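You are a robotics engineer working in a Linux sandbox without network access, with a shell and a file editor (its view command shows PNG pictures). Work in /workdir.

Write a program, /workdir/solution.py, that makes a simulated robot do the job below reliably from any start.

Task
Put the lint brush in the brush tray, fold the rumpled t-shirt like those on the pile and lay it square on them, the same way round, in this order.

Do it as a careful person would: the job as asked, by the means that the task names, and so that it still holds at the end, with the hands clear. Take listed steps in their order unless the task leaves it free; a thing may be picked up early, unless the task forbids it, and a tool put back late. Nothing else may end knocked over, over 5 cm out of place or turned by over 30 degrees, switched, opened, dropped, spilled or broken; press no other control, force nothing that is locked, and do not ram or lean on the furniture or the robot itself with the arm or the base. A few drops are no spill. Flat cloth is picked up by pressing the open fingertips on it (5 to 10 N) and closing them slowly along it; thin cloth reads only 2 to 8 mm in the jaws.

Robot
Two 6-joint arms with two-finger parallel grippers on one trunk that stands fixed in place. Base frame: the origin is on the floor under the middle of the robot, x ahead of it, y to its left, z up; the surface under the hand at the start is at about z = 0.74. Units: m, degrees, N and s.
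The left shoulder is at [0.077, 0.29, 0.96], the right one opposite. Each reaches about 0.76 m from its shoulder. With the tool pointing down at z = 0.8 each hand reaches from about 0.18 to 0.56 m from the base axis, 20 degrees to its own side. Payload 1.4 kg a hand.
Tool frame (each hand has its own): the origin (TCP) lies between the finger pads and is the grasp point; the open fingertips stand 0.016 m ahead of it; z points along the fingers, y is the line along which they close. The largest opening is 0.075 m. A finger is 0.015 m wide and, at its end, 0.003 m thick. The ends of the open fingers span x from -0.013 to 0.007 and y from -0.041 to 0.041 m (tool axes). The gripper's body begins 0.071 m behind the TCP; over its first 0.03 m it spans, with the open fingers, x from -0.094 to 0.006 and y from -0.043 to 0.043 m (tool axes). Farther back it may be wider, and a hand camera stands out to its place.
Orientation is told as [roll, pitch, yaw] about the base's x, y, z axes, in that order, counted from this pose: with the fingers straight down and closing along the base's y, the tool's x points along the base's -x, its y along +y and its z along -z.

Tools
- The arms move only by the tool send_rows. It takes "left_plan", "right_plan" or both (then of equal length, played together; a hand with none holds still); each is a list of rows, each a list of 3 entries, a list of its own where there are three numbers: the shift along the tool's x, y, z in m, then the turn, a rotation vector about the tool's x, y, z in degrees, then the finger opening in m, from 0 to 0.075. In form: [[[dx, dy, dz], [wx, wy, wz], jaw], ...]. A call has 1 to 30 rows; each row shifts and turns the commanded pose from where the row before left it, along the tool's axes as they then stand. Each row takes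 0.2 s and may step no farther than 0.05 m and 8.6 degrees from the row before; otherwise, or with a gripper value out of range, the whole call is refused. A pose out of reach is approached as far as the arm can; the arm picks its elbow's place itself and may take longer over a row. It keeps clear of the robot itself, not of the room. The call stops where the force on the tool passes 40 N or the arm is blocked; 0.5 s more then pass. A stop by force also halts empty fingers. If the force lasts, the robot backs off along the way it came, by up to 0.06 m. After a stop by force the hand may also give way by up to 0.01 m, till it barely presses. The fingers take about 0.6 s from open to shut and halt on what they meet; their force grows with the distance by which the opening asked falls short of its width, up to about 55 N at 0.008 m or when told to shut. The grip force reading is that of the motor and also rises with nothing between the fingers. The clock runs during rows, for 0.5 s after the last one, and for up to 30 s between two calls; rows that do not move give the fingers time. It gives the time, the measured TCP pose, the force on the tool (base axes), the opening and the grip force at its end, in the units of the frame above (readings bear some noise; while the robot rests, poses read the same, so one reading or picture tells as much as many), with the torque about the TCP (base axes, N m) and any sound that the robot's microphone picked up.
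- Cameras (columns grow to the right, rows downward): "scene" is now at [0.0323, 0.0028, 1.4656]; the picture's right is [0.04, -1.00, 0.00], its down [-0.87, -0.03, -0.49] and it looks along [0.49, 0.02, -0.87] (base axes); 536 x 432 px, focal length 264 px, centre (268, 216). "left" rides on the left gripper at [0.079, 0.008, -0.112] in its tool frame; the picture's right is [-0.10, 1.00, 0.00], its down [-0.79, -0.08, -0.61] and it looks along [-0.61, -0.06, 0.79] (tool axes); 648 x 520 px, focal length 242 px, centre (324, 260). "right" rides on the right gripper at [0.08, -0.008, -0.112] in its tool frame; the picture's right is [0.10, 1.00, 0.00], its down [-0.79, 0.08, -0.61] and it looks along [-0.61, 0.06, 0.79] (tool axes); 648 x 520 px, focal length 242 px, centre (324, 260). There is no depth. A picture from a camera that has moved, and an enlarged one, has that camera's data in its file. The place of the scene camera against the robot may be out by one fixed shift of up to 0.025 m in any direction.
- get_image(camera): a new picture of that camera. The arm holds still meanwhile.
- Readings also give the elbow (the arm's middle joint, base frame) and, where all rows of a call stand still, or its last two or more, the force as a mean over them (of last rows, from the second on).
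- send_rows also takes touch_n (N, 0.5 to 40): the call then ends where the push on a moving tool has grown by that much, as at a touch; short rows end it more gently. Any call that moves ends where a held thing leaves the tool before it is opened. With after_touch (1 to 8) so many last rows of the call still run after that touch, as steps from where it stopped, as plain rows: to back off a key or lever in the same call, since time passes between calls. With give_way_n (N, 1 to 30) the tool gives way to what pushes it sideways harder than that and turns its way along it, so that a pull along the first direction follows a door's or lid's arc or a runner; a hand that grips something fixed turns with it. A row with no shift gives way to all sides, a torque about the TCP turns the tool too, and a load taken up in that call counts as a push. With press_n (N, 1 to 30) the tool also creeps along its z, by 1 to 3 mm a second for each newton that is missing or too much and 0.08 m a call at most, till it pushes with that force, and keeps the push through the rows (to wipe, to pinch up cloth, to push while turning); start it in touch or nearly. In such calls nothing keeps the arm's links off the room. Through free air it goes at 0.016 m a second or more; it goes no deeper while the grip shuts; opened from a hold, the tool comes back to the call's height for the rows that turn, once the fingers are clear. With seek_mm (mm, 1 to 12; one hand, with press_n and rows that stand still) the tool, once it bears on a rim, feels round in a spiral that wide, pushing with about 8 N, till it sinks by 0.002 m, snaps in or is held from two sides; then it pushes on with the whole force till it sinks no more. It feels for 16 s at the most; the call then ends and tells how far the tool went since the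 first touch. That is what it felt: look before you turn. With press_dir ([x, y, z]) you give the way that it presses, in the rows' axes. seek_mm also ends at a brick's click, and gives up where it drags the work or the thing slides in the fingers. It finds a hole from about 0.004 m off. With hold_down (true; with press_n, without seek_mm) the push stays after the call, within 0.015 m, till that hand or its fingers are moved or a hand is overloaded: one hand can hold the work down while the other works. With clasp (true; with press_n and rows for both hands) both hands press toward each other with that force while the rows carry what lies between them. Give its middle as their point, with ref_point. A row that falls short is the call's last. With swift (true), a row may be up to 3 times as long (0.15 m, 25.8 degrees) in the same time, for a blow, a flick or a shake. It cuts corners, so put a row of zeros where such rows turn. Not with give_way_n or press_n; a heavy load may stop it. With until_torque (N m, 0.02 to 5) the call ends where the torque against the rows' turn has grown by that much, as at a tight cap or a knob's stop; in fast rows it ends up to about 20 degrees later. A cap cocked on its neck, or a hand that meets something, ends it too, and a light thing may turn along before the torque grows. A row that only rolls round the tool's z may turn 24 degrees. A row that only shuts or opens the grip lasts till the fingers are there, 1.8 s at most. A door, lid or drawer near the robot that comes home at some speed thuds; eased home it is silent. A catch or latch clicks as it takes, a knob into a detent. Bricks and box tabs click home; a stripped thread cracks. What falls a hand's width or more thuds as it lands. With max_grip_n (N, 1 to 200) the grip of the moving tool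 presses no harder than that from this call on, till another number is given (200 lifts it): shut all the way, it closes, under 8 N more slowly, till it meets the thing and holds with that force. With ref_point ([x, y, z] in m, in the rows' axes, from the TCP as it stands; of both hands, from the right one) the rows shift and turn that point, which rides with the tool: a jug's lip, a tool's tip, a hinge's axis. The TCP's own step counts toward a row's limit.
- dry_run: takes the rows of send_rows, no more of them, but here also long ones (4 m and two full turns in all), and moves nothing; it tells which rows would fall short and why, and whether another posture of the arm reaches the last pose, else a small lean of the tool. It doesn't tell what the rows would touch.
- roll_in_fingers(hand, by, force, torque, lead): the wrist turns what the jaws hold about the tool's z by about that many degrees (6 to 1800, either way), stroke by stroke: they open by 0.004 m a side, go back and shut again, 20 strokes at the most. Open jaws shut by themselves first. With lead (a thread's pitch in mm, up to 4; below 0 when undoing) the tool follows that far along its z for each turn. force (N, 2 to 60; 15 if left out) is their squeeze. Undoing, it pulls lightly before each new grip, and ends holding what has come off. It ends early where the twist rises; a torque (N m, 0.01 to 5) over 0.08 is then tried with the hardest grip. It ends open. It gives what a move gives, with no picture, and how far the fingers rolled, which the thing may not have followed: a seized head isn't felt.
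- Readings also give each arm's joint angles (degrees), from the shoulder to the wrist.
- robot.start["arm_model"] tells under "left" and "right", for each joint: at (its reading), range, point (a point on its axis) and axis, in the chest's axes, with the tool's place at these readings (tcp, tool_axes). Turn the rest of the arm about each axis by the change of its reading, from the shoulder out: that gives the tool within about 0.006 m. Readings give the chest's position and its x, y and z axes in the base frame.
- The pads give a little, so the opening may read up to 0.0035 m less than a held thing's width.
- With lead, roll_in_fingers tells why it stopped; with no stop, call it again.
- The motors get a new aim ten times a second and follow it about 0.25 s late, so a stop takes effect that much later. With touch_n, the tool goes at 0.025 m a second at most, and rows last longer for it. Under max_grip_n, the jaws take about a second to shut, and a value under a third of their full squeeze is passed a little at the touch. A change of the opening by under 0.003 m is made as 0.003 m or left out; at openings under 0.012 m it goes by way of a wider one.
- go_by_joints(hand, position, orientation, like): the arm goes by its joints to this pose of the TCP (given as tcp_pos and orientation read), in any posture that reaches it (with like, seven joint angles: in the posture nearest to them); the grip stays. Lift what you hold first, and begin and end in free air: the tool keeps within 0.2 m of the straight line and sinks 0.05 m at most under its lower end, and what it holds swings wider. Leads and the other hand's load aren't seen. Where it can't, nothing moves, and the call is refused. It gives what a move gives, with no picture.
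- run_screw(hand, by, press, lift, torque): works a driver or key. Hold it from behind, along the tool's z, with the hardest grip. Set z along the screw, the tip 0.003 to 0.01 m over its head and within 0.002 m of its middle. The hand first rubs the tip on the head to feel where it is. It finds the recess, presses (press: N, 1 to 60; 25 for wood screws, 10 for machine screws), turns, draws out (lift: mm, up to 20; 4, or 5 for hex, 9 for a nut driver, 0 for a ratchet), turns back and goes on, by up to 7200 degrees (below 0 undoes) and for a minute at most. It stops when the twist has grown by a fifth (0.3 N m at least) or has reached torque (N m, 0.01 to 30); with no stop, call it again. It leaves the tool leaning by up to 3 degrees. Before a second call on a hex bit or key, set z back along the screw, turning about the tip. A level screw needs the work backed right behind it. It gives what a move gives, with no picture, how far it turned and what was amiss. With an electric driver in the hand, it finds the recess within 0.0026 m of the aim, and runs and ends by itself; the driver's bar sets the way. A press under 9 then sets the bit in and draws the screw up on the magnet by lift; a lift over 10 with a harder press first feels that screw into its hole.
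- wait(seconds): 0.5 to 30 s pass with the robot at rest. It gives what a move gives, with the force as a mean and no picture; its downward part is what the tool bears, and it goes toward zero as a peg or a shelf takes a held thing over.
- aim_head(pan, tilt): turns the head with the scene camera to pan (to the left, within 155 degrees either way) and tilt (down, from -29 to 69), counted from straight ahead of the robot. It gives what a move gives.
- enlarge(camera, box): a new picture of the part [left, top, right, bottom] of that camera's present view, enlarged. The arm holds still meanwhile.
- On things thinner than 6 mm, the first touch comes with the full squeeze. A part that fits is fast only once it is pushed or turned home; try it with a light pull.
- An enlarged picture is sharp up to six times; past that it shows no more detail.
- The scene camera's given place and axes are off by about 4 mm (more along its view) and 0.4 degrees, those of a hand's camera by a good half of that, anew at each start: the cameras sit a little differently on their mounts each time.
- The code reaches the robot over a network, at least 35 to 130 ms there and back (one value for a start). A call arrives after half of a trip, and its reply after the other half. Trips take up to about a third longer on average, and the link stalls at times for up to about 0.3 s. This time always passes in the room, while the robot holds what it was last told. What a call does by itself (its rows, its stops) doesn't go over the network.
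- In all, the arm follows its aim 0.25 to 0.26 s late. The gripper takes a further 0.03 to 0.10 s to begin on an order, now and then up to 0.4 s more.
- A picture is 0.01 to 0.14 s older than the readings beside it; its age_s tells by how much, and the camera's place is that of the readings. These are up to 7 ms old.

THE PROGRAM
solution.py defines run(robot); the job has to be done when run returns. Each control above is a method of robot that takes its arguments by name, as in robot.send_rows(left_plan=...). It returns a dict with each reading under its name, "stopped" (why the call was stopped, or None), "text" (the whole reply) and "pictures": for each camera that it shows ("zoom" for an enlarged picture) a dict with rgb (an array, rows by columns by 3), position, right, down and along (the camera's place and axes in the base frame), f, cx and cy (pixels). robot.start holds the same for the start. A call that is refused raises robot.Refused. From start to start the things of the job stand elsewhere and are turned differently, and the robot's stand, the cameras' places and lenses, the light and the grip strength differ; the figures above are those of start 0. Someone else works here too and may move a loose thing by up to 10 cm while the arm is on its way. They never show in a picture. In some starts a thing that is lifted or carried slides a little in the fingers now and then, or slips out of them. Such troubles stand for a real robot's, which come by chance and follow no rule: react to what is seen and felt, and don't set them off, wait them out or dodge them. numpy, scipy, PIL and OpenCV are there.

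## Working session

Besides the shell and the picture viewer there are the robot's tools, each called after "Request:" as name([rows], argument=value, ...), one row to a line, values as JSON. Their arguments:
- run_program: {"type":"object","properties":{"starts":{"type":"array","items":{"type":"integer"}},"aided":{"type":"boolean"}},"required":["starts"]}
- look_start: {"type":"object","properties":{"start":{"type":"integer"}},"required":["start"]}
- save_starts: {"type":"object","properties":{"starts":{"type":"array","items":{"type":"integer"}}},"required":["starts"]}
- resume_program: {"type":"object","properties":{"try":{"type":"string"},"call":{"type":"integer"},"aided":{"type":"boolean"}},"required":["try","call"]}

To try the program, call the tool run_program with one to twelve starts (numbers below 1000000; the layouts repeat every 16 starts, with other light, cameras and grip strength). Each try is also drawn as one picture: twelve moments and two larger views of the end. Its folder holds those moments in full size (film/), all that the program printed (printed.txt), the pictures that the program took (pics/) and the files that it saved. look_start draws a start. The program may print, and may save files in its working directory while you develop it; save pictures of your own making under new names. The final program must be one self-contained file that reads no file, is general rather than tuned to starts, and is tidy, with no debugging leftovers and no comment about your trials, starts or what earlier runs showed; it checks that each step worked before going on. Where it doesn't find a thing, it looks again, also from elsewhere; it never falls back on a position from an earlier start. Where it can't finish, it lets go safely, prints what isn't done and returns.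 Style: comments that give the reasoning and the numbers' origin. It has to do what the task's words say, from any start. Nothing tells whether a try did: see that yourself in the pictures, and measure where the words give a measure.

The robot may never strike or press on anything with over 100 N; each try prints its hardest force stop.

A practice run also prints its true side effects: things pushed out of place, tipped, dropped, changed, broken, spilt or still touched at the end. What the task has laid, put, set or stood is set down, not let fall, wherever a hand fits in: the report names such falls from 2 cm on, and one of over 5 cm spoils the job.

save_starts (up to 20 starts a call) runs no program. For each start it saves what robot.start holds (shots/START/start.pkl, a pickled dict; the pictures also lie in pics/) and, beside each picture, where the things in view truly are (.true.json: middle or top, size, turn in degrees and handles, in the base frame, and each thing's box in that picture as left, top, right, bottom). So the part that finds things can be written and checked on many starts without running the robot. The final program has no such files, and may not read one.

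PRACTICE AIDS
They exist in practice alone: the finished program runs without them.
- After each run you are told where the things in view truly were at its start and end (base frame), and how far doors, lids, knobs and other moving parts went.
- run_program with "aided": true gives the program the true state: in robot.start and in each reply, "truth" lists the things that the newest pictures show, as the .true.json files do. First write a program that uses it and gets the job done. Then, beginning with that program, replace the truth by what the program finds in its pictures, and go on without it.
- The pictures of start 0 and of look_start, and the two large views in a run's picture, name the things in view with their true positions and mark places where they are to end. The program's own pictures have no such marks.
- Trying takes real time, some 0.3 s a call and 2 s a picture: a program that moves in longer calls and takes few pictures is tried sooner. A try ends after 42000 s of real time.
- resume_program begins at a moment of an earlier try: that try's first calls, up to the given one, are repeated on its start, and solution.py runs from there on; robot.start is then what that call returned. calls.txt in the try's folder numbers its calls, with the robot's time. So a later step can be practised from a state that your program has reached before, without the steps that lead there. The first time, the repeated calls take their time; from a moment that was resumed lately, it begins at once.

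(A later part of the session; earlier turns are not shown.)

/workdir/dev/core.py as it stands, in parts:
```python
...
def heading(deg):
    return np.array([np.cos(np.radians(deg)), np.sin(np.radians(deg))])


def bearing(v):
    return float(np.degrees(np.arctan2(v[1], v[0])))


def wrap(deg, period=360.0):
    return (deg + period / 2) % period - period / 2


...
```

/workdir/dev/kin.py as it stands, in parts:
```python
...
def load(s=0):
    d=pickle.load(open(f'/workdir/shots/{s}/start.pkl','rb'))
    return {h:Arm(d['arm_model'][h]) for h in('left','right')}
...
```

```bash
cd /workdir; cat dev/shape.py dev/cloth.py
```

```text
from brush import *

PILE_TOP = TABLE + 0.04
X, Y = np.array([1.0, 0.0]), np.array([0.0, 1.0])


def outline(plan, mask):
    contours, _ = cv2.findContours(mask.astype(np.uint8), cv2.RETR_EXTERNAL, cv2.CHAIN_APPROX_NONE)
    c = max(contours, key=len)[:, 0]
    return plan.xy[c[:, 1], c[:, 0]]


def find_pile(plan):
    parts = blobs(opened(filled(plan.blue), 0.008), 0.04)
    def fullness(blob):
        _, _, a, b = box_of(plan.xy[blob])
        return blob.sum() * Plan.CELL ** 2 / (a * b)
    return max(parts, key=fullness)


def shirt_mask(plan, pile):
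    return filled(blobs(opened(closed(plan.blue, 0.002) & ~grown(pile, 0.006), 0.004), 0.02)[0])


def find_collar(edge, toward):
    """The two collar points: ends of the hull's side that spans the neck hollow."""
    hull = np.sort(cv2.convexHull(np.round(edge * 1000).astype(np.int32), returnPoints=False)[:, 0])
    centre = edge.mean(0)
    best = None
    for i, j in zip(hull, np.roll(hull, -1)):
        a, b = edge[i], edge[j]
        span = np.linalg.norm(b - a)
        if not 0.12 < span < 0.21:
            continue
        out = unit([b[1] - a[1], a[0] - b[0]])
        out *= np.sign(out @ (a - centre))
        between = edge[i:j] if i < j else np.r_[edge[i:], edge[:j]]
        depth = ((a - between) @ out).max()
        if 0.008 < depth < 0.05 and out @ toward > 0.7 and (best is None or out @ toward > best[0]):
            best = out @ toward, a, b, out
    return best and best[1:]


def ends_of_line(plan, mask, point, direction):
    s = np.arange(-0.8, 0.8, 0.001)
    pts = point + s[:, None] * direction
    rc = np.round(plan.cell(pts)).astype(int)
    ok = (rc >= 0).all(1) & (rc < mask.shape).all(1)
    inside = pts[ok][mask[rc[ok, 0], rc[ok, 1]]]
    return inside[0], inside[-1]


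def fit_line(points):
    vx, vy, x, y = cv2.fitLine(points.astype(np.float32) * 1000, cv2.DIST_HUBER, 2, 0.01, 0.01)[:, 0]
    return np.array([x, y]) / 1000, np.array([vx, vy], float)


def walk(edge, start, end):
    """The outline from one of its points to another, the short way round."""
    n = len(edge)
    step = 1 if (end - start) % n < n / 2 else -1
    return edge[(start + step * np.arange((step * (end - start)) % n + 1)) % n]


def peaks(edge, reach=12):
    """How far each point of the outline stands out from the chord between its neighbours."""
    before, after = np.roll(edge, reach, 0), np.roll(edge, -reach, 0)
    chord = after - before
    normal = np.c_[chord[:, 1], -chord[:, 0]] / np.maximum(np.linalg.norm(chord, axis=1), 1e-6)[:, None]
    normal *= np.sign(np.sum(normal * (edge - edge.mean(0))))
    return np.sum((edge - before) * normal, 1)


def side_line(plan, mask, ys, end):
    point, axis = fit_line(np.array([ends_of_line(plan, mask, y * Y, X)[end] for y in ys]))
    return point, axis * np.sign(axis[1])


class FarSide:
    """The far side of a shirt that lies across the table with its hem at the left."""

    def __init__(self, plan, mask):
        self.edge = edge = outline(plan, mask)
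        self.corner = edge[np.argmax(edge @ [0.8, 1])]
        self.point, self.axis = side_line(plan, mask, self.corner[1] - np.linspace(0.04, 0.32, 25), 1)
        self.across = np.array([self.axis[1], -self.axis[0]])
        inward, up = (self.point - edge) @ self.across, (self.corner - edge) @ self.axis
        tip = int(np.argmax(0.5 * up - inward))
        sharp = peaks(edge)
        collar = int(np.argmax(np.where((inward > 0.11) & (inward < 0.23) & (up > 0.5), sharp + 0.1 * up - 0.02 * inward, -1)))
        self.top = walk(edge, collar, tip)
        self.tip, self.collar = edge[tip], edge[collar]
        self.sharp, self.inward, self.length = sharp[collar], inward[collar], up[collar]

    def shoulder(self, inward):
        """The point of the shoulder's edge that lies so far inside the side seam."""
        return self.top[np.argmin(np.abs((self.point - self.top) @ self.across - inward))]


def sight(plan, near, pile, guess):
    """The shift that carries the scene camera's plan onto a hand camera's plan of the same cloth."""
    rgb = cv2.GaussianBlur(near.rgb.astype(np.float32), (0, 0), 0.8) + 4
    colour, grey = np.log(rgb[..., 2] / rgb[..., 0]), rgb.mean(-1)
    table = near.seen & (near.xy[..., 0] - guess[0] > 0.18)
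    cloth = colour > np.mean(np.percentile(colour[table], [6, 94]))
    finger = ~cloth & (grey < 0.42 * np.percentile(grey[table & ~cloth], 90))
    middle = near.xy.mean((0, 1))
    weight = np.exp(-0.5 * np.sum((near.xy - middle) ** 2, -1) / 0.06 ** 2) * ~grown(opened(finger, 0.002) | ~table, 0.004)
    for z in (TABLE, PILE_TOP):
        weight *= ~pile.covers(near.lift(near.xy, z) - guess, 0.012)
    n = 20
    row, col = np.round(plan.cell(near.origin - guess)).astype(int)
    pad = 200
    known = np.pad(plan.blue, pad)[pad + row - n:pad + row + cloth.shape[0] + n, pad + col - n:pad + col + cloth.shape[1] + n]
    wrong = cv2.matchTemplate(known.astype(np.float32), (weight * (1 - 2 * cloth)).astype(np.float32), cv2.TM_CCORR) + np.sum(weight * cloth)
    shifts = near.origin - plan.origin + Plan.CELL * (np.moveaxis(np.mgrid[-n:n + 1, -n:n + 1], 0, -1) + [row, col])
    cost = wrong * Plan.CELL ** 2 + 0.4 * np.sum((shifts - guess) ** 2, -1)
    best = np.unravel_index(np.argmin(cost), cost.shape)
    return shifts[best], wrong[best] / weight.sum()


class Pile:
    def __init__(self, plan):
        self.mask = find_pile(plan)
        self.edge = plan.lift(outline(plan, self.mask), PILE_TOP - 0.008)
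        self.middle, self.yaw, self.length, self.width = box_of(self.edge)
        self.print = find_print(plan, self.mask, PILE_TOP)

    def covers(self, xy, margin=0.0):
        rel = xy - self.middle
        return (np.abs(rel @ heading(self.yaw)) < self.length / 2 + margin) & (np.abs(rel @ heading(self.yaw + 90)) < self.width / 2 + margin)


def find_print(plan, region, z):
    """Middle and bearing of the white lettering on a shirt's chest, if it shows within the region."""
    inner = ~grown(~region, 0.016)
    around = cv2.medianBlur(np.clip(100 * plan.blueness + 100, 0, 255).astype(np.uint8), 31) / 100 - 1
    light = cv2.medianBlur(np.clip(200 * plan.light, 0, 255).astype(np.uint8), 31) / 200
    white = inner & (plan.blueness < 0.72 * around) & (plan.light > 1.2 * light)
    for word in blobs(grown(white, 0.014), 0.0015)[:1]:
        points = plan.lift(plan.xy[word & white], z)
        middle, yaw, length, width = box_of(points)
        if length > 0.025:
            return middle, bearing(np.linalg.svd(points - points.mean(0), full_matrices=False)[2][0]), length
    return None
from shape import *

LENGTH, BODY, WIDTH = 0.677, 0.5, 0.286
FLAP = (BODY - WIDTH) / 2


def take(body, plan, pile, grips, surface=TABLE, force=6):
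    """Each hand checks its spot with its own camera, then pinches."""
    todo, spots, openings = list(grips), {}, {}
    for attempt in range(3):
        over = {}
        for h in todo:
            R = body.level(h, np.maximum(grips[h].xy - grips[h].sweep + body.offset(), [0.228, -1]), grips[h], surface)
            xy, opening = grips[h].spot(body.offset(), R)
            over[h] = xy, R, opening
        if attempt:
            body.must({h: (at(xy, surface + 0.05), R, opening) for h, (xy, R, opening) in over.items()})
        else:
            body.hover(over, surface + 0.05)
        for h in todo:
            shift, wrong = sight(plan, body.glance(h, over[h][0], plan.z), pile, body.offset())
            body.robot.log('sight', h, grips[h].xy.round(3), shift.round(3), round(wrong, 3))
            if not attempt and wrong < 0.04 and over[h][1][2, 2] < -0.93:
                body.shifts.append(shift)
            if wrong > 0.08:
                shift = body.offset()
            if len(body.shifts) > 4:
                shift = body.offset() + np.clip(shift - body.offset(), -0.008, 0.008)
            grips[h].shift = shift
            spots[h], openings[h] = grips[h].spot(shift, over[h][1])
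        body.pinch({h: spots[h] for h in todo}, surface, force + 2 * attempt, openings, {h: grips[h].rest(spots[h]) for h in todo})
        for h in todo:
            grips[h].got = (body.touch[h][:2] - grips[h].shift - grips[h].edge) @ grips[h].inward
            body.robot.log('pinched', h, 'deep', round(grips[h].got, 4), 'of', round((grips[h].xy - grips[h].edge) @ grips[h].inward, 4), 'width', body.width(h))
        todo = [h for h in todo if not (grips[h].least if attempt < 2 else 0.001) < body.width(h) < 0.025]
        for h in todo:
            grips[h].deepen()
        if not todo:
            return {h: xy + grips[h].sweep for h, xy in spots.items()}
    raise Trouble("the fingers got no cloth")


class Line:
    """The shirt held along y between both hands, as on a clothes line."""

    def __init__(self, body, span, yaws, left=0.412):
        self.body, self.span, self.yaws, self.left = body, span, yaws, left

    def move(self, path, step=0.04, rest=0, **how):
        """path: x, z and how much shorter than the taut span the line is there."""
        ways = {h: [] for h in HANDS}
        for x, z, ease in path:
            pitch = np.clip(220 * (z - 0.95), 0, 75) - np.clip(200 * (0.34 - x), 0, 20)
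            for h, y in (("left", self.left), ("right", self.left - self.span + ease)):
                ways[h].append((np.array([x, y, z]), tilt(pitch, 0) @ attitude(self.yaws[h]), None))
        self.last = path[-1]
        self.body.must(ways, step=step, rest=rest, **how)

    def measured(self):
        return self.body.pose("left")[0][1] - self.body.pose("right")[0][1]

    def tighten(self, lag):
        """Draw the hands apart till the cloth holds them back by this much more than the joints' friction does."""
        free = self.span - self.measured()
        for _ in range(7):
            self.span += 0.02
            self.move([self.last], step=0.02, rest=1)
            held = self.span - self.measured() - free
            self.body.robot.log('span', round(self.span, 3), round(free, 3), round(held, 3))
            if held > lag - 0.004:
                break
        self.span += lag - held


def lay(body, line, lag=0.018, near=0.254, out=0.75, mid=0.72, top=1.32):
    line.move([(0.52, top - 0.05, 0.03), (0.52, top, 0)], rest=1)
    line.tighten(lag)
    body.robot.get_image(camera="scene")
    line.move([(0.5, top + 0.01, 0), (out - 0.045, top - 0.02, 0), (out, 1.235, 0), (mid, 1.13, 0.005), (near + 0.09, 0.85, lag), (near, 0.785, lag + 0.015), (near, 0.752, lag + 0.02)],
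              step=[0.02, 0.047, 0.047, 0.047, 0.04, 0.03, 0.02])
    body.release({"left": 0.008 * Y, "right": -0.008 * Y})
    body.park()


def spread(body, pile, from_tip=0.19, inset=0.012, hem_in=0.06, band_yaw=125, **how):
    plan = body.look()
    plan = Plan(plan.pic, TABLE + 0.025, plan.area)
    mask = shirt_mask(plan, pile.mask)
    edge = outline(plan, mask)
    tip = edge[np.argmax(edge @ [0.6, 1])]
    shoulder = ends_of_line(plan, mask, tip - from_tip * Y, X)[1] - inset * X
    for attempt in range(3):
        spot = shoulder + body.offset() - 0.015 * attempt * X
        R = attitude(band_yaw)
        body.hover({"right": (spot, R, 0.055)}, TABLE + 0.06)
        body.glance("right", spot)
        body.pinch({"right": spot}, force=4)
        if 0.001 < body.width("right") < 0.025:
            break
    else:
        raise Trouble("the fingers got no cloth")
    body.must({"right": [(at(shoulder + [0.02, 0.0], 0.83), None, None), (np.array([0.6, -0.13, 0.87]), attitude(band_yaw * 0.8), None)]})
    plan = body.look()
    mask = shirt_mask(plan, pile.mask)
    edge = outline(plan, mask)
    corner = edge[np.argmax(edge @ [-1, 1])]
    hem = ends_of_line(plan, mask, corner - hem_in * Y, X)[0]
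    take(body, plan, pile, {"left": Grip(hem, X, 50, 0.008, 0.05, dip=3)})
    line = Line(body, 0.55, {"left": -20, "right": -75 if band_yaw < 60 else 10})
    body.must({"left": (np.array([0.38, 0.3, 0.95]), attitude(15), None), "right": (np.array([0.56, -0.14, 0.97]), attitude(line.yaws["right"]), None)})
    lay(body, line, **how)


def turn_over(body, pile, plan, right_yaw=15, line_yaws=(-20, 50), from_collar=0.074, from_corner=0.088, **how):
    mask = shirt_mask(plan, pile.mask)
    side = FarSide(plan, mask)
    if side.sharp > 0.009 and 0.13 < side.inward < 0.225:
        shoulder = side.top[np.argmin(np.abs(np.linalg.norm(side.top - side.collar, axis=1) - from_collar))]
    else:
        shoulder = side.shoulder(0.174 - from_collar)
    hem = ends_of_line(plan, mask, side.corner - from_corner * side.across, side.axis)[1]
    turned = bearing(side.across)
    body.robot.log('turn', 'area', round(mask.sum() * Plan.CELL ** 2, 4), side.collar, *np.round([side.sharp, side.inward, side.length, turned], 3), hem, shoulder)
    take(body, plan, pile, {"left": Grip(hem, -side.axis, min(turned, 0) - 14, 0.02, 0.054, dip=4, sweep=0.008, least=0.0027), "right": Grip(shoulder, side.axis, turned + right_yaw, 0.009, 0.046)})
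    line = Line(body, min(np.linalg.norm(hem - shoulder) - 0.053, 0.6), dict(zip(HANDS, line_yaws)), 0.406)
    line.move([(0.53, 0.93, 0.01)])
    lay(body, line, **how)


def strip_of(plan, mask):
    edge = outline(plan, mask)
    low, high = np.percentile(edge[:, 1], [1, 99])
    ys = np.linspace(low + 0.05, high - 0.04, 25)
    (near, a), (far, b) = side_line(plan, mask, ys, 0), side_line(plan, mask, ys, 1)
    axis = unit(a + b)
    return edge, (near, a), (far, b), axis, np.array([axis[1], -axis[0]])


class Lay:
    """Measures of the shirt as it was laid down: hem at the left, near side folded in."""

    def __init__(self, plan, pile):
        self.plan, mask = plan, shirt_mask(plan, pile.mask)
        self.side = side = FarSide(plan, mask)
        low, high = np.percentile(side.edge[:, 1], [1, 99])
        self.point, self.axis = side_line(plan, mask, np.linspace(low + 0.06, high - 0.05, 25), 0)
        self.across = np.array([self.axis[1], -self.axis[0]])
        collar = find_collar(side.edge, -self.axis)
        self.collar = collar and (collar[0] + collar[1]) / 2
        inner = ~grown(~mask, 0.012)
        self.face_up = find_print(plan, mask, TABLE) is not None
        light = np.log(plan.light)
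        creases = cv2.GaussianBlur(light, (0, 0), 1.5) - cv2.GaussianBlur(light, (0, 0), 5)
        back = ~grown(~mask, 0.025) & ((plan.xy - self.point) @ self.across > 0.15) & (plan.xy[..., 1] > 0.1)
        self.measures = dict(area=mask.sum() * Plan.CELL ** 2, skew=bearing(side.axis) - bearing(self.axis), wide=(side.corner - self.point) @ self.across,
                             collar=(self.collar - self.point) @ self.across if collar else 0, sleeve=(side.tip - side.point) @ side.across, rough=creases[back].std(), turned=bearing(self.axis) - 90, white=np.sum(inner & ~plan.blue))

    def neat(self):
        limits = dict(area=(0.235, 0.3), skew=(-5, 5), wide=(0.335, 0.405), collar=(0.105, 0.145), sleeve=(0.06, 0.14), rough=(0, 0.017))
        return all(low <= self.measures[name] <= high for name, (low, high) in limits.items())
```

```bash
cd /workdir; cat dev/brush.py; cat /tmp/simQ.py dev/sim.py dev/fake.py dev/clear.py; cat dev/lg.sh
```

```text
from motion import *

GRIP_BACK = 0.036
HANDLE = 0.011
RELAY, RELAY_YAW = np.array([0.325, 0.21]), -5.0


def brush_attitude(body, hand, spot, yaw):
    """Fingers across the handle. The right hand takes it leaned, as it has to be at the far tray, so the brush lands nearly flat."""
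    reach = body.reach[hand]
    turns = sorted((yaw, yaw + 180), key=lambda turn: abs(wrap(turn)))
    options = [attitude(turns[0], lean, turns[0] + 90) for lean in (22, 26, 30) if hand == "right"]
    options += [attitude(turn, lean, reach.toward(spot)) for turn in turns for lean in range(0, 57, 2)]
    for R in options:
        if min(reach.slack(spot, R), reach.slack(spot + 0.04 * UP, R)) > 0.012:
            return R
    raise Trouble("the brush is out of reach")


def grip_brush(body, hand, middle, yaw, on_cloth):
    """Grip the handle just behind the head. Returns the gripped point of its axis, the brush's bearing and the tool's attitude."""
    spot = at(middle - GRIP_BACK * heading(yaw), TABLE)
    R = brush_attitude(body, hand, spot, yaw)
    high = 0.06 if spot[1] > 0.19 else 0.1
    body.must({hand: [(spot + [0.02, 0, 0.17], R, OPEN), (spot + high * UP, R, OPEN)]})
    near = body.glance(hand, middle, TABLE + BRUSH_TOP, 0.16)
    pad = find_pad(near)
    body.robot.log('pad', hand, middle.round(3), round(yaw), pad)
    if pad:
        # A pad that looks too long lies higher than the table: on the shirt or on the pile.
        eye = near.pic["position"][2]
        top = eye - (eye - near.z) * PAD_LENGTH / pad[2]
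        top = np.clip(top, near.z, near.z + 0.045) if on_cloth else near.z
        yaw += wrap(pad[1] - yaw, 180)
        seen = near.lift(pad[0], top) - PAD_TO_MIDDLE * heading(yaw)
        if np.linalg.norm(seen - middle) > 0.045 + top - near.z:
            raise Trouble("the brush has been moved")
        spot = at(seen - GRIP_BACK * heading(yaw), top - BRUSH_TOP)
        R = brush_attitude(body, hand, spot, yaw)
    tip = spot + HANDLE * UP + 0.008 * R[:, 2] + 0.014 * abs(R[2, 1]) * UP
    # Along the fingers' own line the handle stays between them, whatever its true height.
    above = tip - 0.04 * R[:, 2]
    body.must({hand: (above, R, 0.058)}, step=0.03)
    body.settle({hand: above}, tries=1)
    body.play(body.tracks({hand: [(body.aim[hand][0] + 0.034 * R[:, 2], None, None)]}, 0.012))
    body.press_shut([hand], 2, 0.04)
    if not 0.015 < body.width(hand) < 0.04:
        raise Trouble("the fingers missed the brush's handle")
    return spot + HANDLE * UP, yaw, R, tip


def carry_brush(body, hand, way, step):
    body.must({hand: way}, step=step)
    if body.width(hand) < 0.012:
        raise Trouble("the brush slipped out of the fingers")


def let_go_brush(body, hand):
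    p, R = body.aim[hand]
    body.jaws([hand], [0.042])
    body.go({hand: [(p - 0.045 * R[:, 2] + 0.02 * UP, R, None), (p - 0.1 * R[:, 2] + 0.06 * UP, R, None)]}, step=[0.02, 0.045])


def pass_brush_on(body, middle, yaw, on_cloth):
    """The left hand lays the brush where the right hand, which alone reaches the tray, can take it."""
    hold, yaw, R, tip = grip_brush(body, "left", middle, yaw, on_cloth)
    turn = wrap(RELAY_YAW - yaw, 180)
    R2 = attitude(RELAY_YAW)
    goal = at(RELAY - GRIP_BACK * heading(yaw + turn), TABLE + 0.004)
    carry_brush(body, "left", [(at(goal, tip[2] + 0.025), R2, None), (goal, R2, None)], [0.03, 0.012])
    let_go_brush(body, "left")
    body.park(["left"])


def tray_pose(body, tray, hold, yaw, R, tip):
    """Tool pose that lays the held brush along the tray's middle, rolled as little as the reach allows."""
    centre, tray_yaw = tray[:2]
    along = heading(tray_yaw)
    centre = centre - along * np.clip(0.1 * along @ (centre - body.reach["right"].base), -0.012, 0.012)
    for roll in sorted(range(-20, 51, 2), key=abs):
        for head in (tray_yaw, tray_yaw + 180):
            out = head + 90 if heading(head + 90) @ (centre - body.reach["right"].base) > 0 else head - 90
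            out += 0.4 * wrap(body.reach["right"].toward(centre) - out)
            turn = tilt(roll, out) @ spin(np.radians(head - yaw) * UP)
            # A rolled head touches the tray's floor with its edge, 0.024 m from the axis.
            goal = at(centre - GRIP_BACK * heading(head), TABLE + 0.006 + HANDLE + 0.02 * abs(np.sin(np.radians(roll)))) + turn @ (tip - hold)
            R2 = turn @ R
            if min(body.reach["right"].slack(goal + rise * UP, R2) for rise in (0, 0.035)) > 0.012:
                return goal, R2
    raise Trouble("the tray is out of reach")


def tray_offset(body, tray):
    """How far the right hand's camera sees the tray to the side of where the scene camera put it."""
    centre, yaw = tray[:2]
    near = body.glance("right", centre, TABLE + TRAY_RIM * 0.7, 0.2)
    side = heading(wrap(yaw + 90, 180))
    # Only the picture above the fingertips is free of the gripper.
    free = near.seen & (project(near.pic, np.dstack([near.xy, np.full(near.seen.shape, near.z)]))[..., 1] < project(near.pic, body.pose("right")[0])[1] - 10)
    along, across = (near.xy - centre) @ heading(yaw), (near.xy - centre) @ side
    band = free & (np.abs(along) < 0.1) & (np.abs(across) < 0.095) & ~near.blue
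    dull = opened(band & (near.light < 0.7 * np.percentile(near.light[band], 90)), 0.004)
    if dull.sum() < 500:
        return np.zeros(2)
    # The held brush hides the far rim; the near one is 0.056 m from the middle.
    shift = np.percentile(across[dull], 1) + 0.056
    body.robot.log('tray', round(shift, 3), dull.sum())
    return side * shift if abs(shift) < 0.03 else np.zeros(2)


def put_in_tray(body, middle, yaw, on_cloth):
    body.must({"right": (np.array([0.32, -0.1, 0.935]), attitude(20), None)})
    hold, yaw, R, tip = grip_brush(body, "right", middle, yaw, on_cloth)
    tray = find_tray(body.look())
    if tray is None:
        raise Trouble("the tray is not to be seen")
    goal, R2 = tray_pose(body, tray, hold, yaw, R, tip)
    # Low over the rumpled shirt (0.05 m high), so that a brush that slips doesn't fall far.
    half = R @ spin(Rotation.from_matrix(R.T @ R2).as_rotvec() / 2)
    carry_brush(body, "right", [(at(tip, 0.83), R, None), (np.array([0.47, -0.06, 0.85]), half, None),
                                (at(goal - [0.04, 0, 0], 0.84), R2, None), (goal + 0.04 * UP, R2, None)], [0.025, 0.04, 0.04, 0.025])
    goal = goal + at(tray_offset(body, tray), 0)
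    body.play(body.tracks({"right": [(goal + 0.025 * UP + body.aim["right"][0] - body.pose("right")[0], R2, None)]}, 0.015))
    body.settle({"right": goal + 0.025 * UP}, tries=1)
    body.play(body.tracks({"right": [(body.aim["right"][0] - 0.027 * UP, None, None)]}, 0.009))
    let_go_brush(body, "right")
    body.park(["right"])


def in_tray(brush, tray):
    """Both ends of the brush (0.185 x 0.048 m) lie within the tray's floor (0.25 x 0.1 m)."""
    ends = brush[0] + np.outer([-0.085, 0.085], heading(brush[1])) - tray[0]
    return np.all(np.abs(ends @ heading(tray[1])) < 0.125) and np.all(np.abs(ends @ heading(tray[1] + 90)) < [0.04, 0.025])


def stow_brush(body):
    for attempt in range(8):
        plan = body.look()
        brush, tray = find_brush(plan), find_tray(plan)
        body.robot.log('brush', brush, tray)
        try:
            if not brush or not tray:
                raise Trouble("the brush or its tray is not to be seen")
            if in_tray(brush, tray):
                return
            grip = at(brush[0] - GRIP_BACK * heading(brush[1]), TABLE)
            on_cloth = plan.blue[np.linalg.norm(plan.xy - grip[:2], axis=-1) < 0.04].mean() > 0.35
            if grip[1] > 0.19 and (np.linalg.norm(brush[0] - RELAY) > 0.035 or abs(wrap(brush[1] - RELAY_YAW, 180)) > 20):
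                pass_brush_on(body, *brush, on_cloth)
            else:
                put_in_tray(body, *brush, on_cloth)
        except Trouble as trouble:
            print("Brush:", trouble)
            body.give_up_hold()
    raise Trouble("the brush is not in its tray")
import sys;sys.path.insert(0,'/workdir/dev')
from sim import *
from fold import *
import fold
STRIP=[(.235,.435),(.505,.435),(.495,-.22),(.455,-.245),(.44,-.23),(.37,-.22),(.3,-.23),(.292,-.245),(.25,-.22)]
PACK=[(.228,.11),(.29,.13),(.44,.13),(.51,.11),(.51,-.225),(.228,-.225)]
seq=[.435,.11,.075]
fold.near_corner=lambda *a:np.array([.235,seq.pop(0)])
fold.hanging=lambda b:(0,0)
if len(sys.argv)>1:
    mv=Pair.move
    def move(s,stops,step,*a):
        for st in stops:
            mv(s,[st],step if not isinstance(step,list) else .03)
            print(np.round(st[0],3),round(st[1],3),*[(h[0],np.round(q[1]).tolist(),round(float(q[0]),3),b.aim[h][1][:,0].round(1).tolist()) for h in HANDS for q in [b.reach[h].solve(b.aim[h][0]-TIP*b.aim[h][1][:,2],b.aim[h][1])]])
    Pair.move=move
for o,m in((.73,.68),(.76,.75)): stage("turn",lambda b,p:turn_over(b,p,b.look(),out=o,mid=m),UP1)
s=stage("collar",fold_collar,STRIP);stage("stack",lambda b,p:stack(b,p,*s),PACK);print(f.now['clock'])
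import sys,os;sys.path.insert(0,'/workdir/dev')
import fake,cloth,dbg,shape,motion
from cloth import *
from top import loadpic
os.makedirs('/tmp/f_start0',exist_ok=True)
import pickle
ST=pickle.load(open('/workdir/runs/048_start4/state_strip.pkl','rb'));base=dict(ST['view']);base['position']=np.array(base['position'])
def paint(poly):
    """the start picture with the shirt replaced by a polygon"""
    p=dict(base);im=p['rgb'].copy();q=dict(p,position=p['position']+[.004,.001,-.013])
    P=lambda pts:np.round(project(q,[(x,y,.745) for x,y in pts])).astype(np.int32)
    cv2.fillPoly(im,[P([(.19,.49),(.9,.49),(.9,-.18),(.63,-.25),(.19,-.25)])],[200,185,165]);cv2.fillPoly(im,[P([(x+.012,y) for x,y in poly])],[65,105,145]);p['rgb']=im;return p
DOWNP=[(.215,.435),(.6,.435),(.6,.05),(.66,.02),(.72,-.08),(.5,-.2),(.44,-.225),(.43,-.21),(.36,-.2),(.29,-.21),(.278,-.225),(.215,-.205)]
STRIP=[(.215,.435),(.5,.435),(.5,-.205),(.44,-.225),(.43,-.21),(.36,-.2),(.29,-.21),(.278,-.225),(.215,-.205)]
PLEAT=[(.23,.135),(.51,.135)]+STRIP[2:]
PACK=[(.215,.135),(.5,.135)]+STRIP[2:]
class F(fake.Fake):
    cur=base
    def enlarge(s,**k): return {'pictures':{'zoom':s.cur}}
os.chdir('/tmp/f_start0');f=F([]);r=dbg.Spy(f);b=Body(r);b.face_table();b.park();b.view=base
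cloth.sight=lambda plan,near,pile,guess:(guess,0)
g0=Body.glance
def glance(self,hand,xy,z=.745,size=.12):
    p=g0(self,hand,xy,z,size);p.blue[:]=False;return p
Body.glance=glance
pile=ST['pile'];print(pile.middle,pile.length,pile.width,pile.yaw)
def stage(n,fn,poly=None,**k):
    print('--',n,'from call',f.t)
    if poly: f.cur=paint(poly)
    return fn(b,pile,**k)
UP1=[(.215,.44),(.6,.435),(.59,.05),(.63,.04),(.69,-.06),(.5,-.19),(.44,-.225),(.43,-.21),(.36,-.2),(.29,-.21),(.278,-.225),(.215,-.205)]
if __name__=='__main__':
    stage('spread',spread);stage('turn',turn_over,UP1);stage('far',fold_far,DOWNP);s=stage('pleat',pleat,STRIP);stage('hem',fold_hem,PLEAT,strip=s);stage('stack',stack,PACK);print(f.now['clock'])
"""dry run of the solution against saved pictures: checks code paths and reach"""
import sys,pickle,glob,numpy as np,os
from top import loadpic
from core import *
from clear import clearance
class Fake:
    Refused=RuntimeError
    def __init__(s,zooms):
        s.start=pickle.load(open('/workdir/shots/1/start.pkl','rb'));s.now=dict(s.start);s.now.pop('pictures');s.zooms=list(zooms);s.t=0
        s.reach={h:Reach(s.start['arm_model'][h],s.start['chest position']) for h in HANDS}
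    def send_rows(s,**kw):
        r=dict(s.now);pose={h:(np.array(r[h+'_tcp_pos']),Rotation.from_euler('xyz',r[h+'_orientation'],degrees=True).as_matrix()@DOWN) for h in HANDS}
        n=max(len(v) for k,v in kw.items() if k.endswith('_plan'));worst=(1,'');bad=None
        for i in range(n):
            for h in HANDS:
                if h+'_plan' not in kw: continue
                d,w,j=kw[h+'_plan'][i];p,R=pose[h];k=3 if kw.get('swift') else 1
                assert np.linalg.norm(d)<=.05*k and np.linalg.norm(w)<=8.6*k,(d,w)
                p=p+R@d;R=R@spin(np.radians(w));pose[h]=p,R
                sl,q,dd=s.reach[h].solve(p,R)
                if sl<.001 or dd<.1 or (np.abs(q-[0,90,0])>[87,87,117]).any(): bad=(h,i,np.round(p,3),round(sl,3),np.round(q),round(dd,2))
                r[h+'_tcp_pos']=list(np.round(p,5));r[h+'_orientation']=list(Rotation.from_matrix(R@DOWN).as_euler('xyz',degrees=True));r[h+'_width']=max(j,.004)
            c=clearance(pose,.035)
            if c[0]<worst[0]: worst=(round(c[0],3),c[1],i,[np.round(pose[h][0],2).tolist() for h in HANDS])
        if bad: print('UNREACH call',s.t,*bad)
        if worst[0]<.015: print('CLOSE call',s.t,*worst)
        s.t+=1;r['clock']=round(r['clock']+.2*n+.6,1);s.now=r;return r
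    def aim_head(s,**k): return s.now
    def get_image(s,camera): return {'pictures':{camera:s.start['pictures'][camera]}}
    def enlarge(s,**k): return {'pictures':{'zoom':loadpic(s.zooms.pop(0) if len(s.zooms)>1 else s.zooms[0])}}
if __name__=='__main__':
    os.makedirs('/tmp/f_start0',exist_ok=True);zs=[os.path.abspath(z) for z in sys.argv[1:]];os.chdir('/tmp/f_start0')
    import runpy
    runpy.run_path('/workdir/solution.py')['run'](Fake(zs))
"""capsule model of the arms: clearance between them, to the wall, platform and table"""
import pickle,numpy as np
from core import *
S=pickle.load(open('/workdir/shots/1/start.pkl','rb'))
REACH={h:Reach(S['arm_model'][h],S['chest position']) for h in HANDS}
def parts(h,tcp,R):
    r=REACH[h];wrist=tcp-R@r.tool;out=at(unit(wrist[:2]-r.base),0);z=R[:,2];u=unit([z@out,z[2]])
    v=np.array([np.linalg.norm(wrist[:2]-r.base),wrist[2]])-r.neck*u-r.shoulder;d=np.linalg.norm(v)
    a=np.arccos(np.clip((d*d+r.upper**2-r.fore**2)/(2*d*r.upper),-1,1));e=r.shoulder+r.upper*heading(bearing(v)+np.degrees(a))
    P=lambda q:at(r.base,q[1])+out*q[0]
    T=lambda *q:tcp+R@np.array(q)
    segs={'base':(at(r.base,.89),P(r.shoulder),.05),'upper':(P(r.shoulder),P(e),.045),'fore':(P(e),P(r.shoulder+v),.045),'neck':(P(r.shoulder+v),wrist,.04),
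          'hand':(wrist,T(-.044,0,-.105),.036),'rail':(T(-.044,-.025,-.09),T(-.044,.025,-.09),.03),'rail2':(T(-.075,0,-.086),T(-.01,0,-.086),.02),'cam':(T(-.02,0,-.125),T(.08,0,-.115),.018),'finger':(T(-.04,0,-.07),T(0,0,.006),.01)}
    s=np.linspace(0,1,9)[:,None]
    return {k:(a+(b-a)*s,rad) for k,(a,b,rad) in segs.items()}
def clearance(poses,margin=0):
    P={h:parts(h,*poses[h]) for h in HANDS};out=[]
    for k,(a,ra) in P['left'].items():
        for m,(b,rb) in P['right'].items(): out.append((np.linalg.norm(a[:,None]-b,axis=2).min()-ra-rb-margin-(.02 if margin and 'upper' in (k,m) else 0),f'L{k}-R{m}'))
    for h in HANDS:
        out.append((room(poses[h][0]+TIP*poses[h][1][:,2],poses[h][1])+.008,h+' platform'))
        for k,(a,r) in P[h].items():
            out.append((.495-a[:,1].max()-r+.015,f'{h} {k}-wall'))
            if k!='finger':
                top=np.where((a[:,1]<-.24)&(a[:,0]<.56),.78,.74);out.append(((a[:,2]-top).min()-r+.015,f'{h} {k}-table'))
            if k not in('base','upper'): out.append((np.linalg.norm(a[:,:2]-[0,0],axis=1).min()-r-.04,f'{h} {k}-post'))
    return min(out)
#!/bin/bash
grep -v "^#\|^      [lr] \|^      things\|^sight" /workdir/runs/$1/log.txt | sed -n "/${2:-.}/,\$p" | sed 's/ open.*top/ top/; s/^ *shirt//; s/, /,/g; s/{}//; s/array//g; s/np.float64//g' | sed -E 's/(\.[0-9]{3})[0-9]+/\1/g' | uniq | cut -c1-200
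```

View /workdir/start0/pics/000_scene.png

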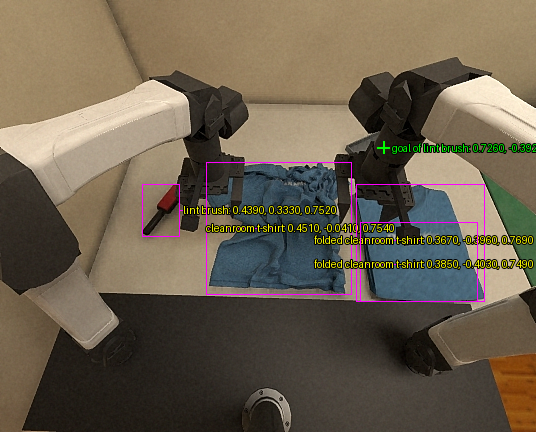

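```bash
cd /workdir; ls runs/052_start4/pics | grep png | tr '\n' ' '; dev/lg.sh 052_start4; cat dev/c.py dev/st.py dev/seq.py dev/fin.py
```

```text
140_zoom.png 142_left.png 155_right.png 167_right.png 176_right.png 187_zoom.png 191_zoom.png 193_zoom.png 195_zoom.png 199_zoom.png 204_zoom.png 205_zoom.png 207_left.png 208_right.png 220_zoom.png 221_left.png 222_right.png 224_scene.png 226_scene.png 228_scene.png 232_zoom.png 233_zoom.png  [[0.327,0.409,0.747],[0.372,0.416,0.753],[0.453,-0.132,0.755],[0.428,-0.133,0.745]] neck [0.398,-0.233,0.742] top 0.778 
strip 3.5 [ 0.252 -0.241] [ 0.542 -0.209] (([ 0.251,-0.214]),([ 0.526 ,-0.197])) length 0.637 tips 0.051
pinched left deep 0.025 of 0.02 width 0.005
pinched right deep 0.025 of 0.02 width 0.0
pinched right deep 0.034 of 0.027 width 0.001
pinched right deep 0.043 of 0.034 width 0.002
 [[0.351,0.102,0.747],[0.398,0.106,0.754],[0.375,-0.127,0.993],[0.411,-0.18,1.08]] neck [0.386,-0.271,1.115] top 1.177 
top 0.42 hem 0.082 [0.371 0.122] 0.245
 [[0.351,0.059,0.747],[0.399,0.065,0.754],[0.382,-0.132,1.017],[0.35,-0.173,1.046]] neck [0.387,-0.273,1.15] top 1.207 
top 0.448 hem 0.082 [0.371 0.076] 0.245
 [[0.352,0.058,0.747],[0.401,0.062,0.754],[0.391,-0.047,0.764],[0.326,-0.019,0.83]] neck [0.366,-0.135,0.899] top 0.987 
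 [[0.352,0.058,0.747],[0.4,0.064,0.749],[0.392,-0.043,0.745],[0.325,0.029,0.749]] neck [0.361,-0.03,0.792] top 0.878 
 [[0.352,0.058,0.745],[0.401,0.064,0.749],[0.392,-0.044,0.745],[0.324,0.031,0.749]] neck [0.366,0.076,0.785] top 0.812 
 [[0.352,0.058,0.745],[0.402,0.065,0.749],[0.392,-0.043,0.745],[0.324,0.034,0.749]] neck [0.358,0.134,0.742] top 0.793 
S (([0.371,0.076]),(0.245),([-0.043, 0.999]))
== state packet after call 59
 [[0.352,0.058,0.745],[0.402,0.065,0.749],[0.392,-0.043,0.745],[0.324,0.034,0.749]] neck [0.358,0.134,0.742] top 0.793 
packet 2.5 (([0.197,0.030]),([0.504,0.044])) hang 0.255 band 0.113 wide 0.33
pinched left deep 0.055 of 0.05 width 0.009
pinched right deep 0.043 of 0.028 width 0.004
carry 0.223 [ 0.191 -0.403 ] [ 0.430 -0.401]
 [[0.373,-0.016,0.951],[0.422,-0.024,0.931],[0.412,-0.057,0.851],[0.339,-0.023,0.941]] neck [0.383,0.045,0.941] top 1.028 
 [[0.378,-0.073,1.057],[0.427,-0.095,1.037],[0.417,-0.123,0.946],[0.345,-0.069,1.046]] neck [0.402,-0.014,1.042] top 1.113 
 [[0.217,-0.367,1.071],[0.214,-0.432,1.065],[0.186,-0.441,0.966],[0.209,-0.339,1.071]] neck [0.272,-0.362,1.056] top 1.109 
 [[0.443,-0.376,0.821],[0.441,-0.438,0.807],[0.334,-0.449,0.784],[0.429,-0.348,0.833]] neck [0.492,-0.363,0.808] top 0.875 
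== state done after call 85
 [[0.443,-0.381,0.798],[0.444,-0.434,0.794],[0.334,-0.449,0.784],[0.445,-0.352,0.809]] neck [0.493,-0.357,0.781] top 0.834 
"""c.py run height idx:l,t,r,b ... : brightened crops of a run's pictures (idx counts all its pictures)"""
import sys,glob,cv2,numpy as np
fs=sorted(glob.glob(f'/workdir/runs/{sys.argv[1]}/pics/*.png'));H=int(sys.argv[2]);rows=[[]]
for a in sys.argv[3:]:
    if a=='/': rows.append([]);continue
    k,_,b=a.partition(':');b=[float(v) for v in b.split(',')] if b else [0,0,1,1]
    i=cv2.imread(fs[int(k)]);h,w=i.shape[:2];i=i[int(b[1]*h):int(b[3]*h),int(b[0]*w):int(b[2]*w)];s=H/i.shape[0]
    i=np.clip(255*(cv2.resize(i,None,fx=s,fy=s,interpolation=cv2.INTER_CUBIC if s>1 else cv2.INTER_AREA)/255.)**.75,0,255).astype(np.uint8)
    cv2.putText(i,fs[int(k)].split('/')[-1][:-4],(3,14),0,.45,(0,255,255),1);rows[-1].append(i)
rows=[np.hstack(r) for r in rows];W=max(r.shape[1] for r in rows)
cv2.imwrite('/workdir/view/a.png',np.vstack([np.pad(r,((0,0),(0,W-r.shape[1]),(0,0))) for r in rows]))
"""st.py out cols res run tags [starts]: top view of the first zoom picture after each named state"""
import sys,glob,re,os
from top import *
from mont import mont
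out,cols,res,run,tags=sys.argv[1:6];starts=sys.argv[6:];ims=[];lab=[]
for d in sorted(glob.glob(f'runs/{run}_start*'),key=lambda d:int(d.split('start')[-1])):
    s=d.split('start')[-1]
    if starts and s not in starts: continue
    txt=open(d+'/log.txt').read();z=sorted(glob.glob(d+'/pics/*zoom.png'))
    for tag in tags.split(','):
        m=re.search(r'== state '+tag+r'\b',txt)
        k=len(re.findall(r'#\d+ enlarge',txt[:m.start()])) if m else 999
        if k>=len(z):
            continue
        p=loadpic(z[k]);p['position']=p['position']+[.004,.001,-.013]
        yr=(-.6,-.1) if tag=='done' else (float(os.environ.get('Y0',-.3)),.5)
        ims.append(top(p,z=.79 if tag=='done' else .745,res=float(res),xr=(.15,float(os.environ.get('X1',.76))),yr=yr));lab.append(f'{s} {tag}')
mont(ims,out,int(cols),1,lab)
"""seq.py run tag H k:l,t,r,b ... : per start one column (or with ROW=1 one row) of the k-th scene/zoom pictures after a state"""
import sys,glob,re,os,cv2,numpy as np
run,tag,H=sys.argv[1],sys.argv[2],int(sys.argv[3]);out=[];cam=os.environ.get('CAM','scene')
for d in sorted(glob.glob(f'/workdir/runs/{run}*'),key=lambda d:(d.split('_start')[0],int(d.split('start')[-1]))):
    if os.environ.get('S') and d.split('start')[-1] not in os.environ['S'].split(','): continue
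    txt=open(d+'/log.txt').read();m=re.search(tag,txt,re.M)
    fs=sorted([f for f in glob.glob(d+'/pics/*.png') if re.search('scene|zoom' if cam=='scene' else cam,f.split('/')[-1])],key=lambda f:int(f.split('/')[-1].split('_')[0]))
    if not m: continue
    k0=len(re.findall(r"#\d+ \w+ \{'camera': '(?:"+cam+")'",txt[:m.start()]));row=[]
    for a in sys.argv[4:]:
        k,_,b=a.partition(':');b=[float(v) for v in b.split(',')] if b else [0,0,1,1]
        if k0+int(k)>=len(fs): continue
        f=fs[k0+int(k)];i=cv2.imread(f);h,w=i.shape[:2];g=225/np.percentile(i,92);i=i[int(b[1]*h):int(b[3]*h),int(b[0]*w):int(b[2]*w)];s=H/i.shape[0 if os.environ.get('ROW') else 1]
        i=np.clip(255*(g*cv2.resize(i,None,fx=s,fy=s,interpolation=cv2.INTER_CUBIC if s>1 else cv2.INTER_AREA)/255.)**.85,0,255).astype(np.uint8)
        cv2.putText(i,d.split('start')[-1]+' '+f.split('/')[-1][:-4],(3,14),0,.45,(0,0,255),1);row.append(i)
    out.append(np.hstack(row) if os.environ.get('ROW') else np.vstack(row))
ax=1 if os.environ.get('ROW') else 0;M=max(o.shape[ax] for o in out)
out=[np.pad(o,[(0,M-o.shape[a] if a==ax else 0) for a in range(3)]) for o in out]
cv2.imwrite('/workdir/view/'+os.environ.get('O','a')+'.png',np.concatenate(out,1-ax))
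"""fin.py cols res run_start... : top view of the last zoom with the true outline of the top pile shirt (yellow) and +-2.5 cm (thin)"""
import sys,glob,re,pickle
from top import *
from mont import mont
from shape import *
cols,res=int(sys.argv[1]),float(sys.argv[2]);ims=[];lab=[]
for pat in sys.argv[3:]:
  pat,_,k=pat.partition(':')
  for d in sorted(glob.glob('/workdir/runs/'+pat),key=lambda d:(d.split('_start')[0],int(d.split('start')[-1]))):
    z=sorted(glob.glob(d+'/pics/*zoom.png'),key=lambda f:int(f.split('/')[-1].split('_')[0]));p=loadpic(z[int(k or -1)]);p['position']=p['position']+np.array([.004,.001,-.013])
    st=sorted(glob.glob(d+'/state_*.pkl'));pile=pickle.load(open(st[0],'rb'))['pile'] if st else None
    area=(.13,.62,-.6,-.19);Plan.CELL=res;pl=Plan(p,.792,area);im=np.clip(255*(pl.rgb[...,::-1]/255.)**.75,0,255).astype(np.uint8).copy()
    if pile is not None:
        a,b=heading(pile.yaw),heading(pile.yaw+90)
        for m,c in((0,(0,255,255)),(.025,(0,0,255)),(-.025,(0,0,255))):
            q=np.array([pl.cell(pile.middle+s*(pile.length/2+m)*a+t*(pile.width/2+m)*b)[::-1] for s,t in((1,1),(1,-1),(-1,-1),(-1,1))])
            cv2.polylines(im,[np.round(q).astype(np.int32)],True,c,1)
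    ims.append(im);lab.append(d.split('/')[-1])
mont(ims,'/workdir/view/a.png',cols,1,lab)
```

```bash
cd /workdir; python3 dev/c.py 052_start4 420 0 / 10 9; python3 - <<'E'
import json
for t in json.load(open('/workdir/shots/0/pics/000_scene.true.json')) if isinstance(json.load(open('/workdir/shots/0/pics/000_scene.true.json')),list) else json.load(open('/workdir/shots/0/pics/000_scene.true.json')).items(): print(t)
E
```

```text
('time_s', 0.0)
('things', [{'name': 'lint brush', 'centre': [0.439, 0.333, 0.752], 'size': [0.185, 0.048, 0.025], 'yaw': -24.0, 'tilt': 0, 'foot_top_z': [0.74, 0.765], 'box': [142, 184, 179, 236]}, {'name': 'brush tray', 'top': [0.726, -0.392, 0.744], 'size': [0.25, 0.1], 'yaw': -59.0}, {'name': 'cleanroom t-shirt', 'centre': [0.451, -0.041, 0.754], 'corners': [[0.212, 0.164, 0.742], [0.196, -0.188, 0.774], [0.568, -0.246, 0.744], [0.594, 0.231, 0.747]], 'top_z': 0.792, 'own_corners': [[0.212, 0.164, 0.742], [0.201, -0.19, 0.764], [0.577, -0.237, 0.743], [0.594, 0.231, 0.747]], 'lies_open': 0.44, 'neck': [0.597, -0.049, 0.77], 'box': [206, 162, 351, 294]}, {'name': 'folded cleanroom t-shirt', 'centre': [0.367, -0.396, 0.769], 'size': [0.286, 0.372, 0.02], 'yaw': -89.0, 'tilt': 0, 'foot_top_z': [0.76, 0.779], 'box': [356, 184, 484, 301]}, {'name': 'folded cleanroom t-shirt', 'centre': [0.385, -0.403, 0.749], 'size': [0.286, 0.372, 0.02], 'yaw': -91.0, 'tilt': 0, 'foot_top_z': [0.736, 0.762], 'box': [360, 222, 477, 301]}])
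```

View /workdir/view/a.png

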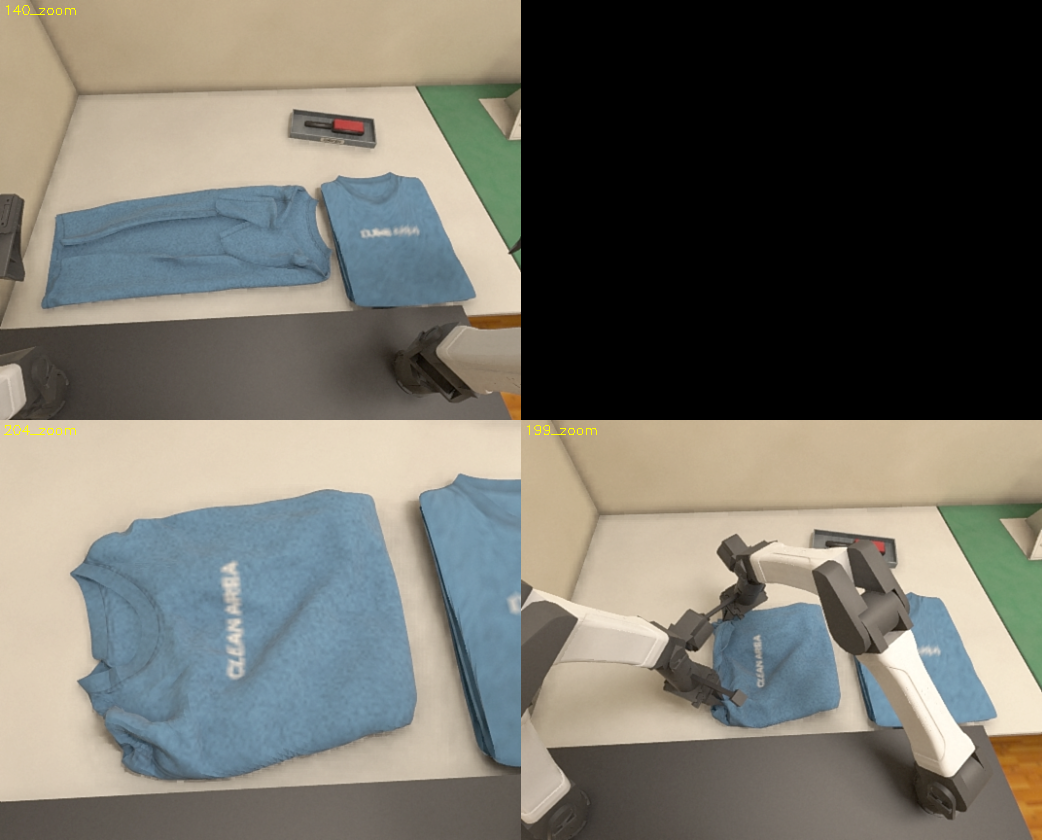

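```bash
cd /workdir; cat > /tmp/tr2.py <<'E'
import sys;sys.path.insert(0,'/workdir/dev')
from core import *
from scipy.optimize import minimize
def roll(way,back=.16,c=.12,half=.125,head=-90):
    out=[]
    pts=np.concatenate([np.linspace(a,b,10,endpoint=False) for a,b in zip(way,way[1:])]+[[way[-1]]])
    for p,q in zip(pts,pts[1:]):
        r=back*heading(head)+half*heading(head+90);d=q-p
        w=(r[0]*d[1]-r[1]*d[0])/(r@r+c*c);head+=np.degrees(w)
        out.append((q,head,q-2*half*heading(head+90),wrap(bearing(d)-bearing(r))))
    return out
for y0,lim in ((-.195,60),(-.195,70),(-.195,80),(-.1,70)):
    def way(v): return np.r_[[[.505,y0]],v.reshape(-1,2),[[.21,-.52]]]
    def cost(v):
        w=way(v);o=roll(w);far=0
        for q,h,a,f in o:
            e=q+.02*heading(h+90)-np.outer(np.linspace(0,.33,8),heading(h));far=max(far,(e[:,0]-3*np.maximum(e[:,1]+.22,0)).max())
        L=np.linalg.norm(np.diff(w,axis=0),axis=1)
        return far+.01*abs(o[-1][1]+180)+.003*np.sum([max(abs(f)-lim,0) for *_,f in o])/10+.3*L.sum()+3*L.var()*10
    r=minimize(cost,np.array([(.58,-.24),(.61,-.31),(.58,-.4),(.5,-.47),(.37,-.52)]).ravel(),method='Powell',options=dict(maxfev=2500))
    print(y0,lim,round(r.fun,3),[(q.round(3).tolist(),round(h),a.round(2).tolist()) for q,h,a,f in roll(way(r.x))[9::10]])
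E
python3 /tmp/tr2.py; python3 - <<'E'
import json,glob,numpy as np
for s in range(16):
    try: t=[t for t in json.load(open(f'/workdir/shots/{s}/pics/000_scene.true.json'))['things'] if t['name']=='brush tray'][0];print(s,t['top'][:2],t['yaw'],end='; ')
    except Exception as e: print(s,'-',end='; ')
E
```

```text
-0.195 60 0.931 [([0.578, -0.274], -89, [0.33, -0.28]), ([0.576, -0.382], -101, [0.33, -0.33]), ([0.517, -0.471], -119, [0.3, -0.35]), ([0.436, -0.533], -136, [0.26, -0.35]), ([0.331, -0.559], -155, [0.23, -0.33]), ([0.21, -0.52], -180, [0.21, -0.27])]
-0.195 70 0.898 [([0.561, -0.281], -92, [0.31, -0.27]), ([0.568, -0.385], -102, [0.32, -0.33]), ([0.522, -0.485], -118, [0.3, -0.37]), ([0.432, -0.539], -137, [0.26, -0.36]), ([0.319, -0.557], -158, [0.22, -0.33]), ([0.21, -0.52], -180, [0.21, -0.27])]
-0.195 80 0.877 [([0.534, -0.295], -97, [0.29, -0.26]), ([0.539, -0.391], -105, [0.3, -0.33]), ([0.5, -0.489], -119, [0.28, -0.37]), ([0.412, -0.57], -137, [0.24, -0.39]), ([0.303, -0.569], -159, [0.21, -0.34]), ([0.21, -0.52], -180, [0.21, -0.27])]
-0.1 70 0.917 [([0.529, -0.211], -99, [0.28, -0.17]), ([0.543, -0.326], -107, [0.3, -0.26]), ([0.525, -0.444], -117, [0.3, -0.33]), ([0.448, -0.53], -134, [0.27, -0.36]), ([0.327, -0.555], -157, [0.23, -0.33]), ([0.21, -0.52], -180, [0.21, -0.27])]
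0 [0.726, -0.392] -59.0; 1 [0.686, -0.323] -90.0; 2 [0.738, -0.373] -80.0; 3 -; 4 -; 5 -; 6 [0.71, -0.353] -71.0; 7 [0.677, -0.358] -80.0; 8 [0.753, -0.282] -85.0; 9 [0.696, -0.401] -85.0; 10 [0.73, -0.36] -95.0; 11 -; 12 [0.699, -0.361] -61.0; 13 [0.697, -0.382] -69.0; 14 -; 15 -; 
```

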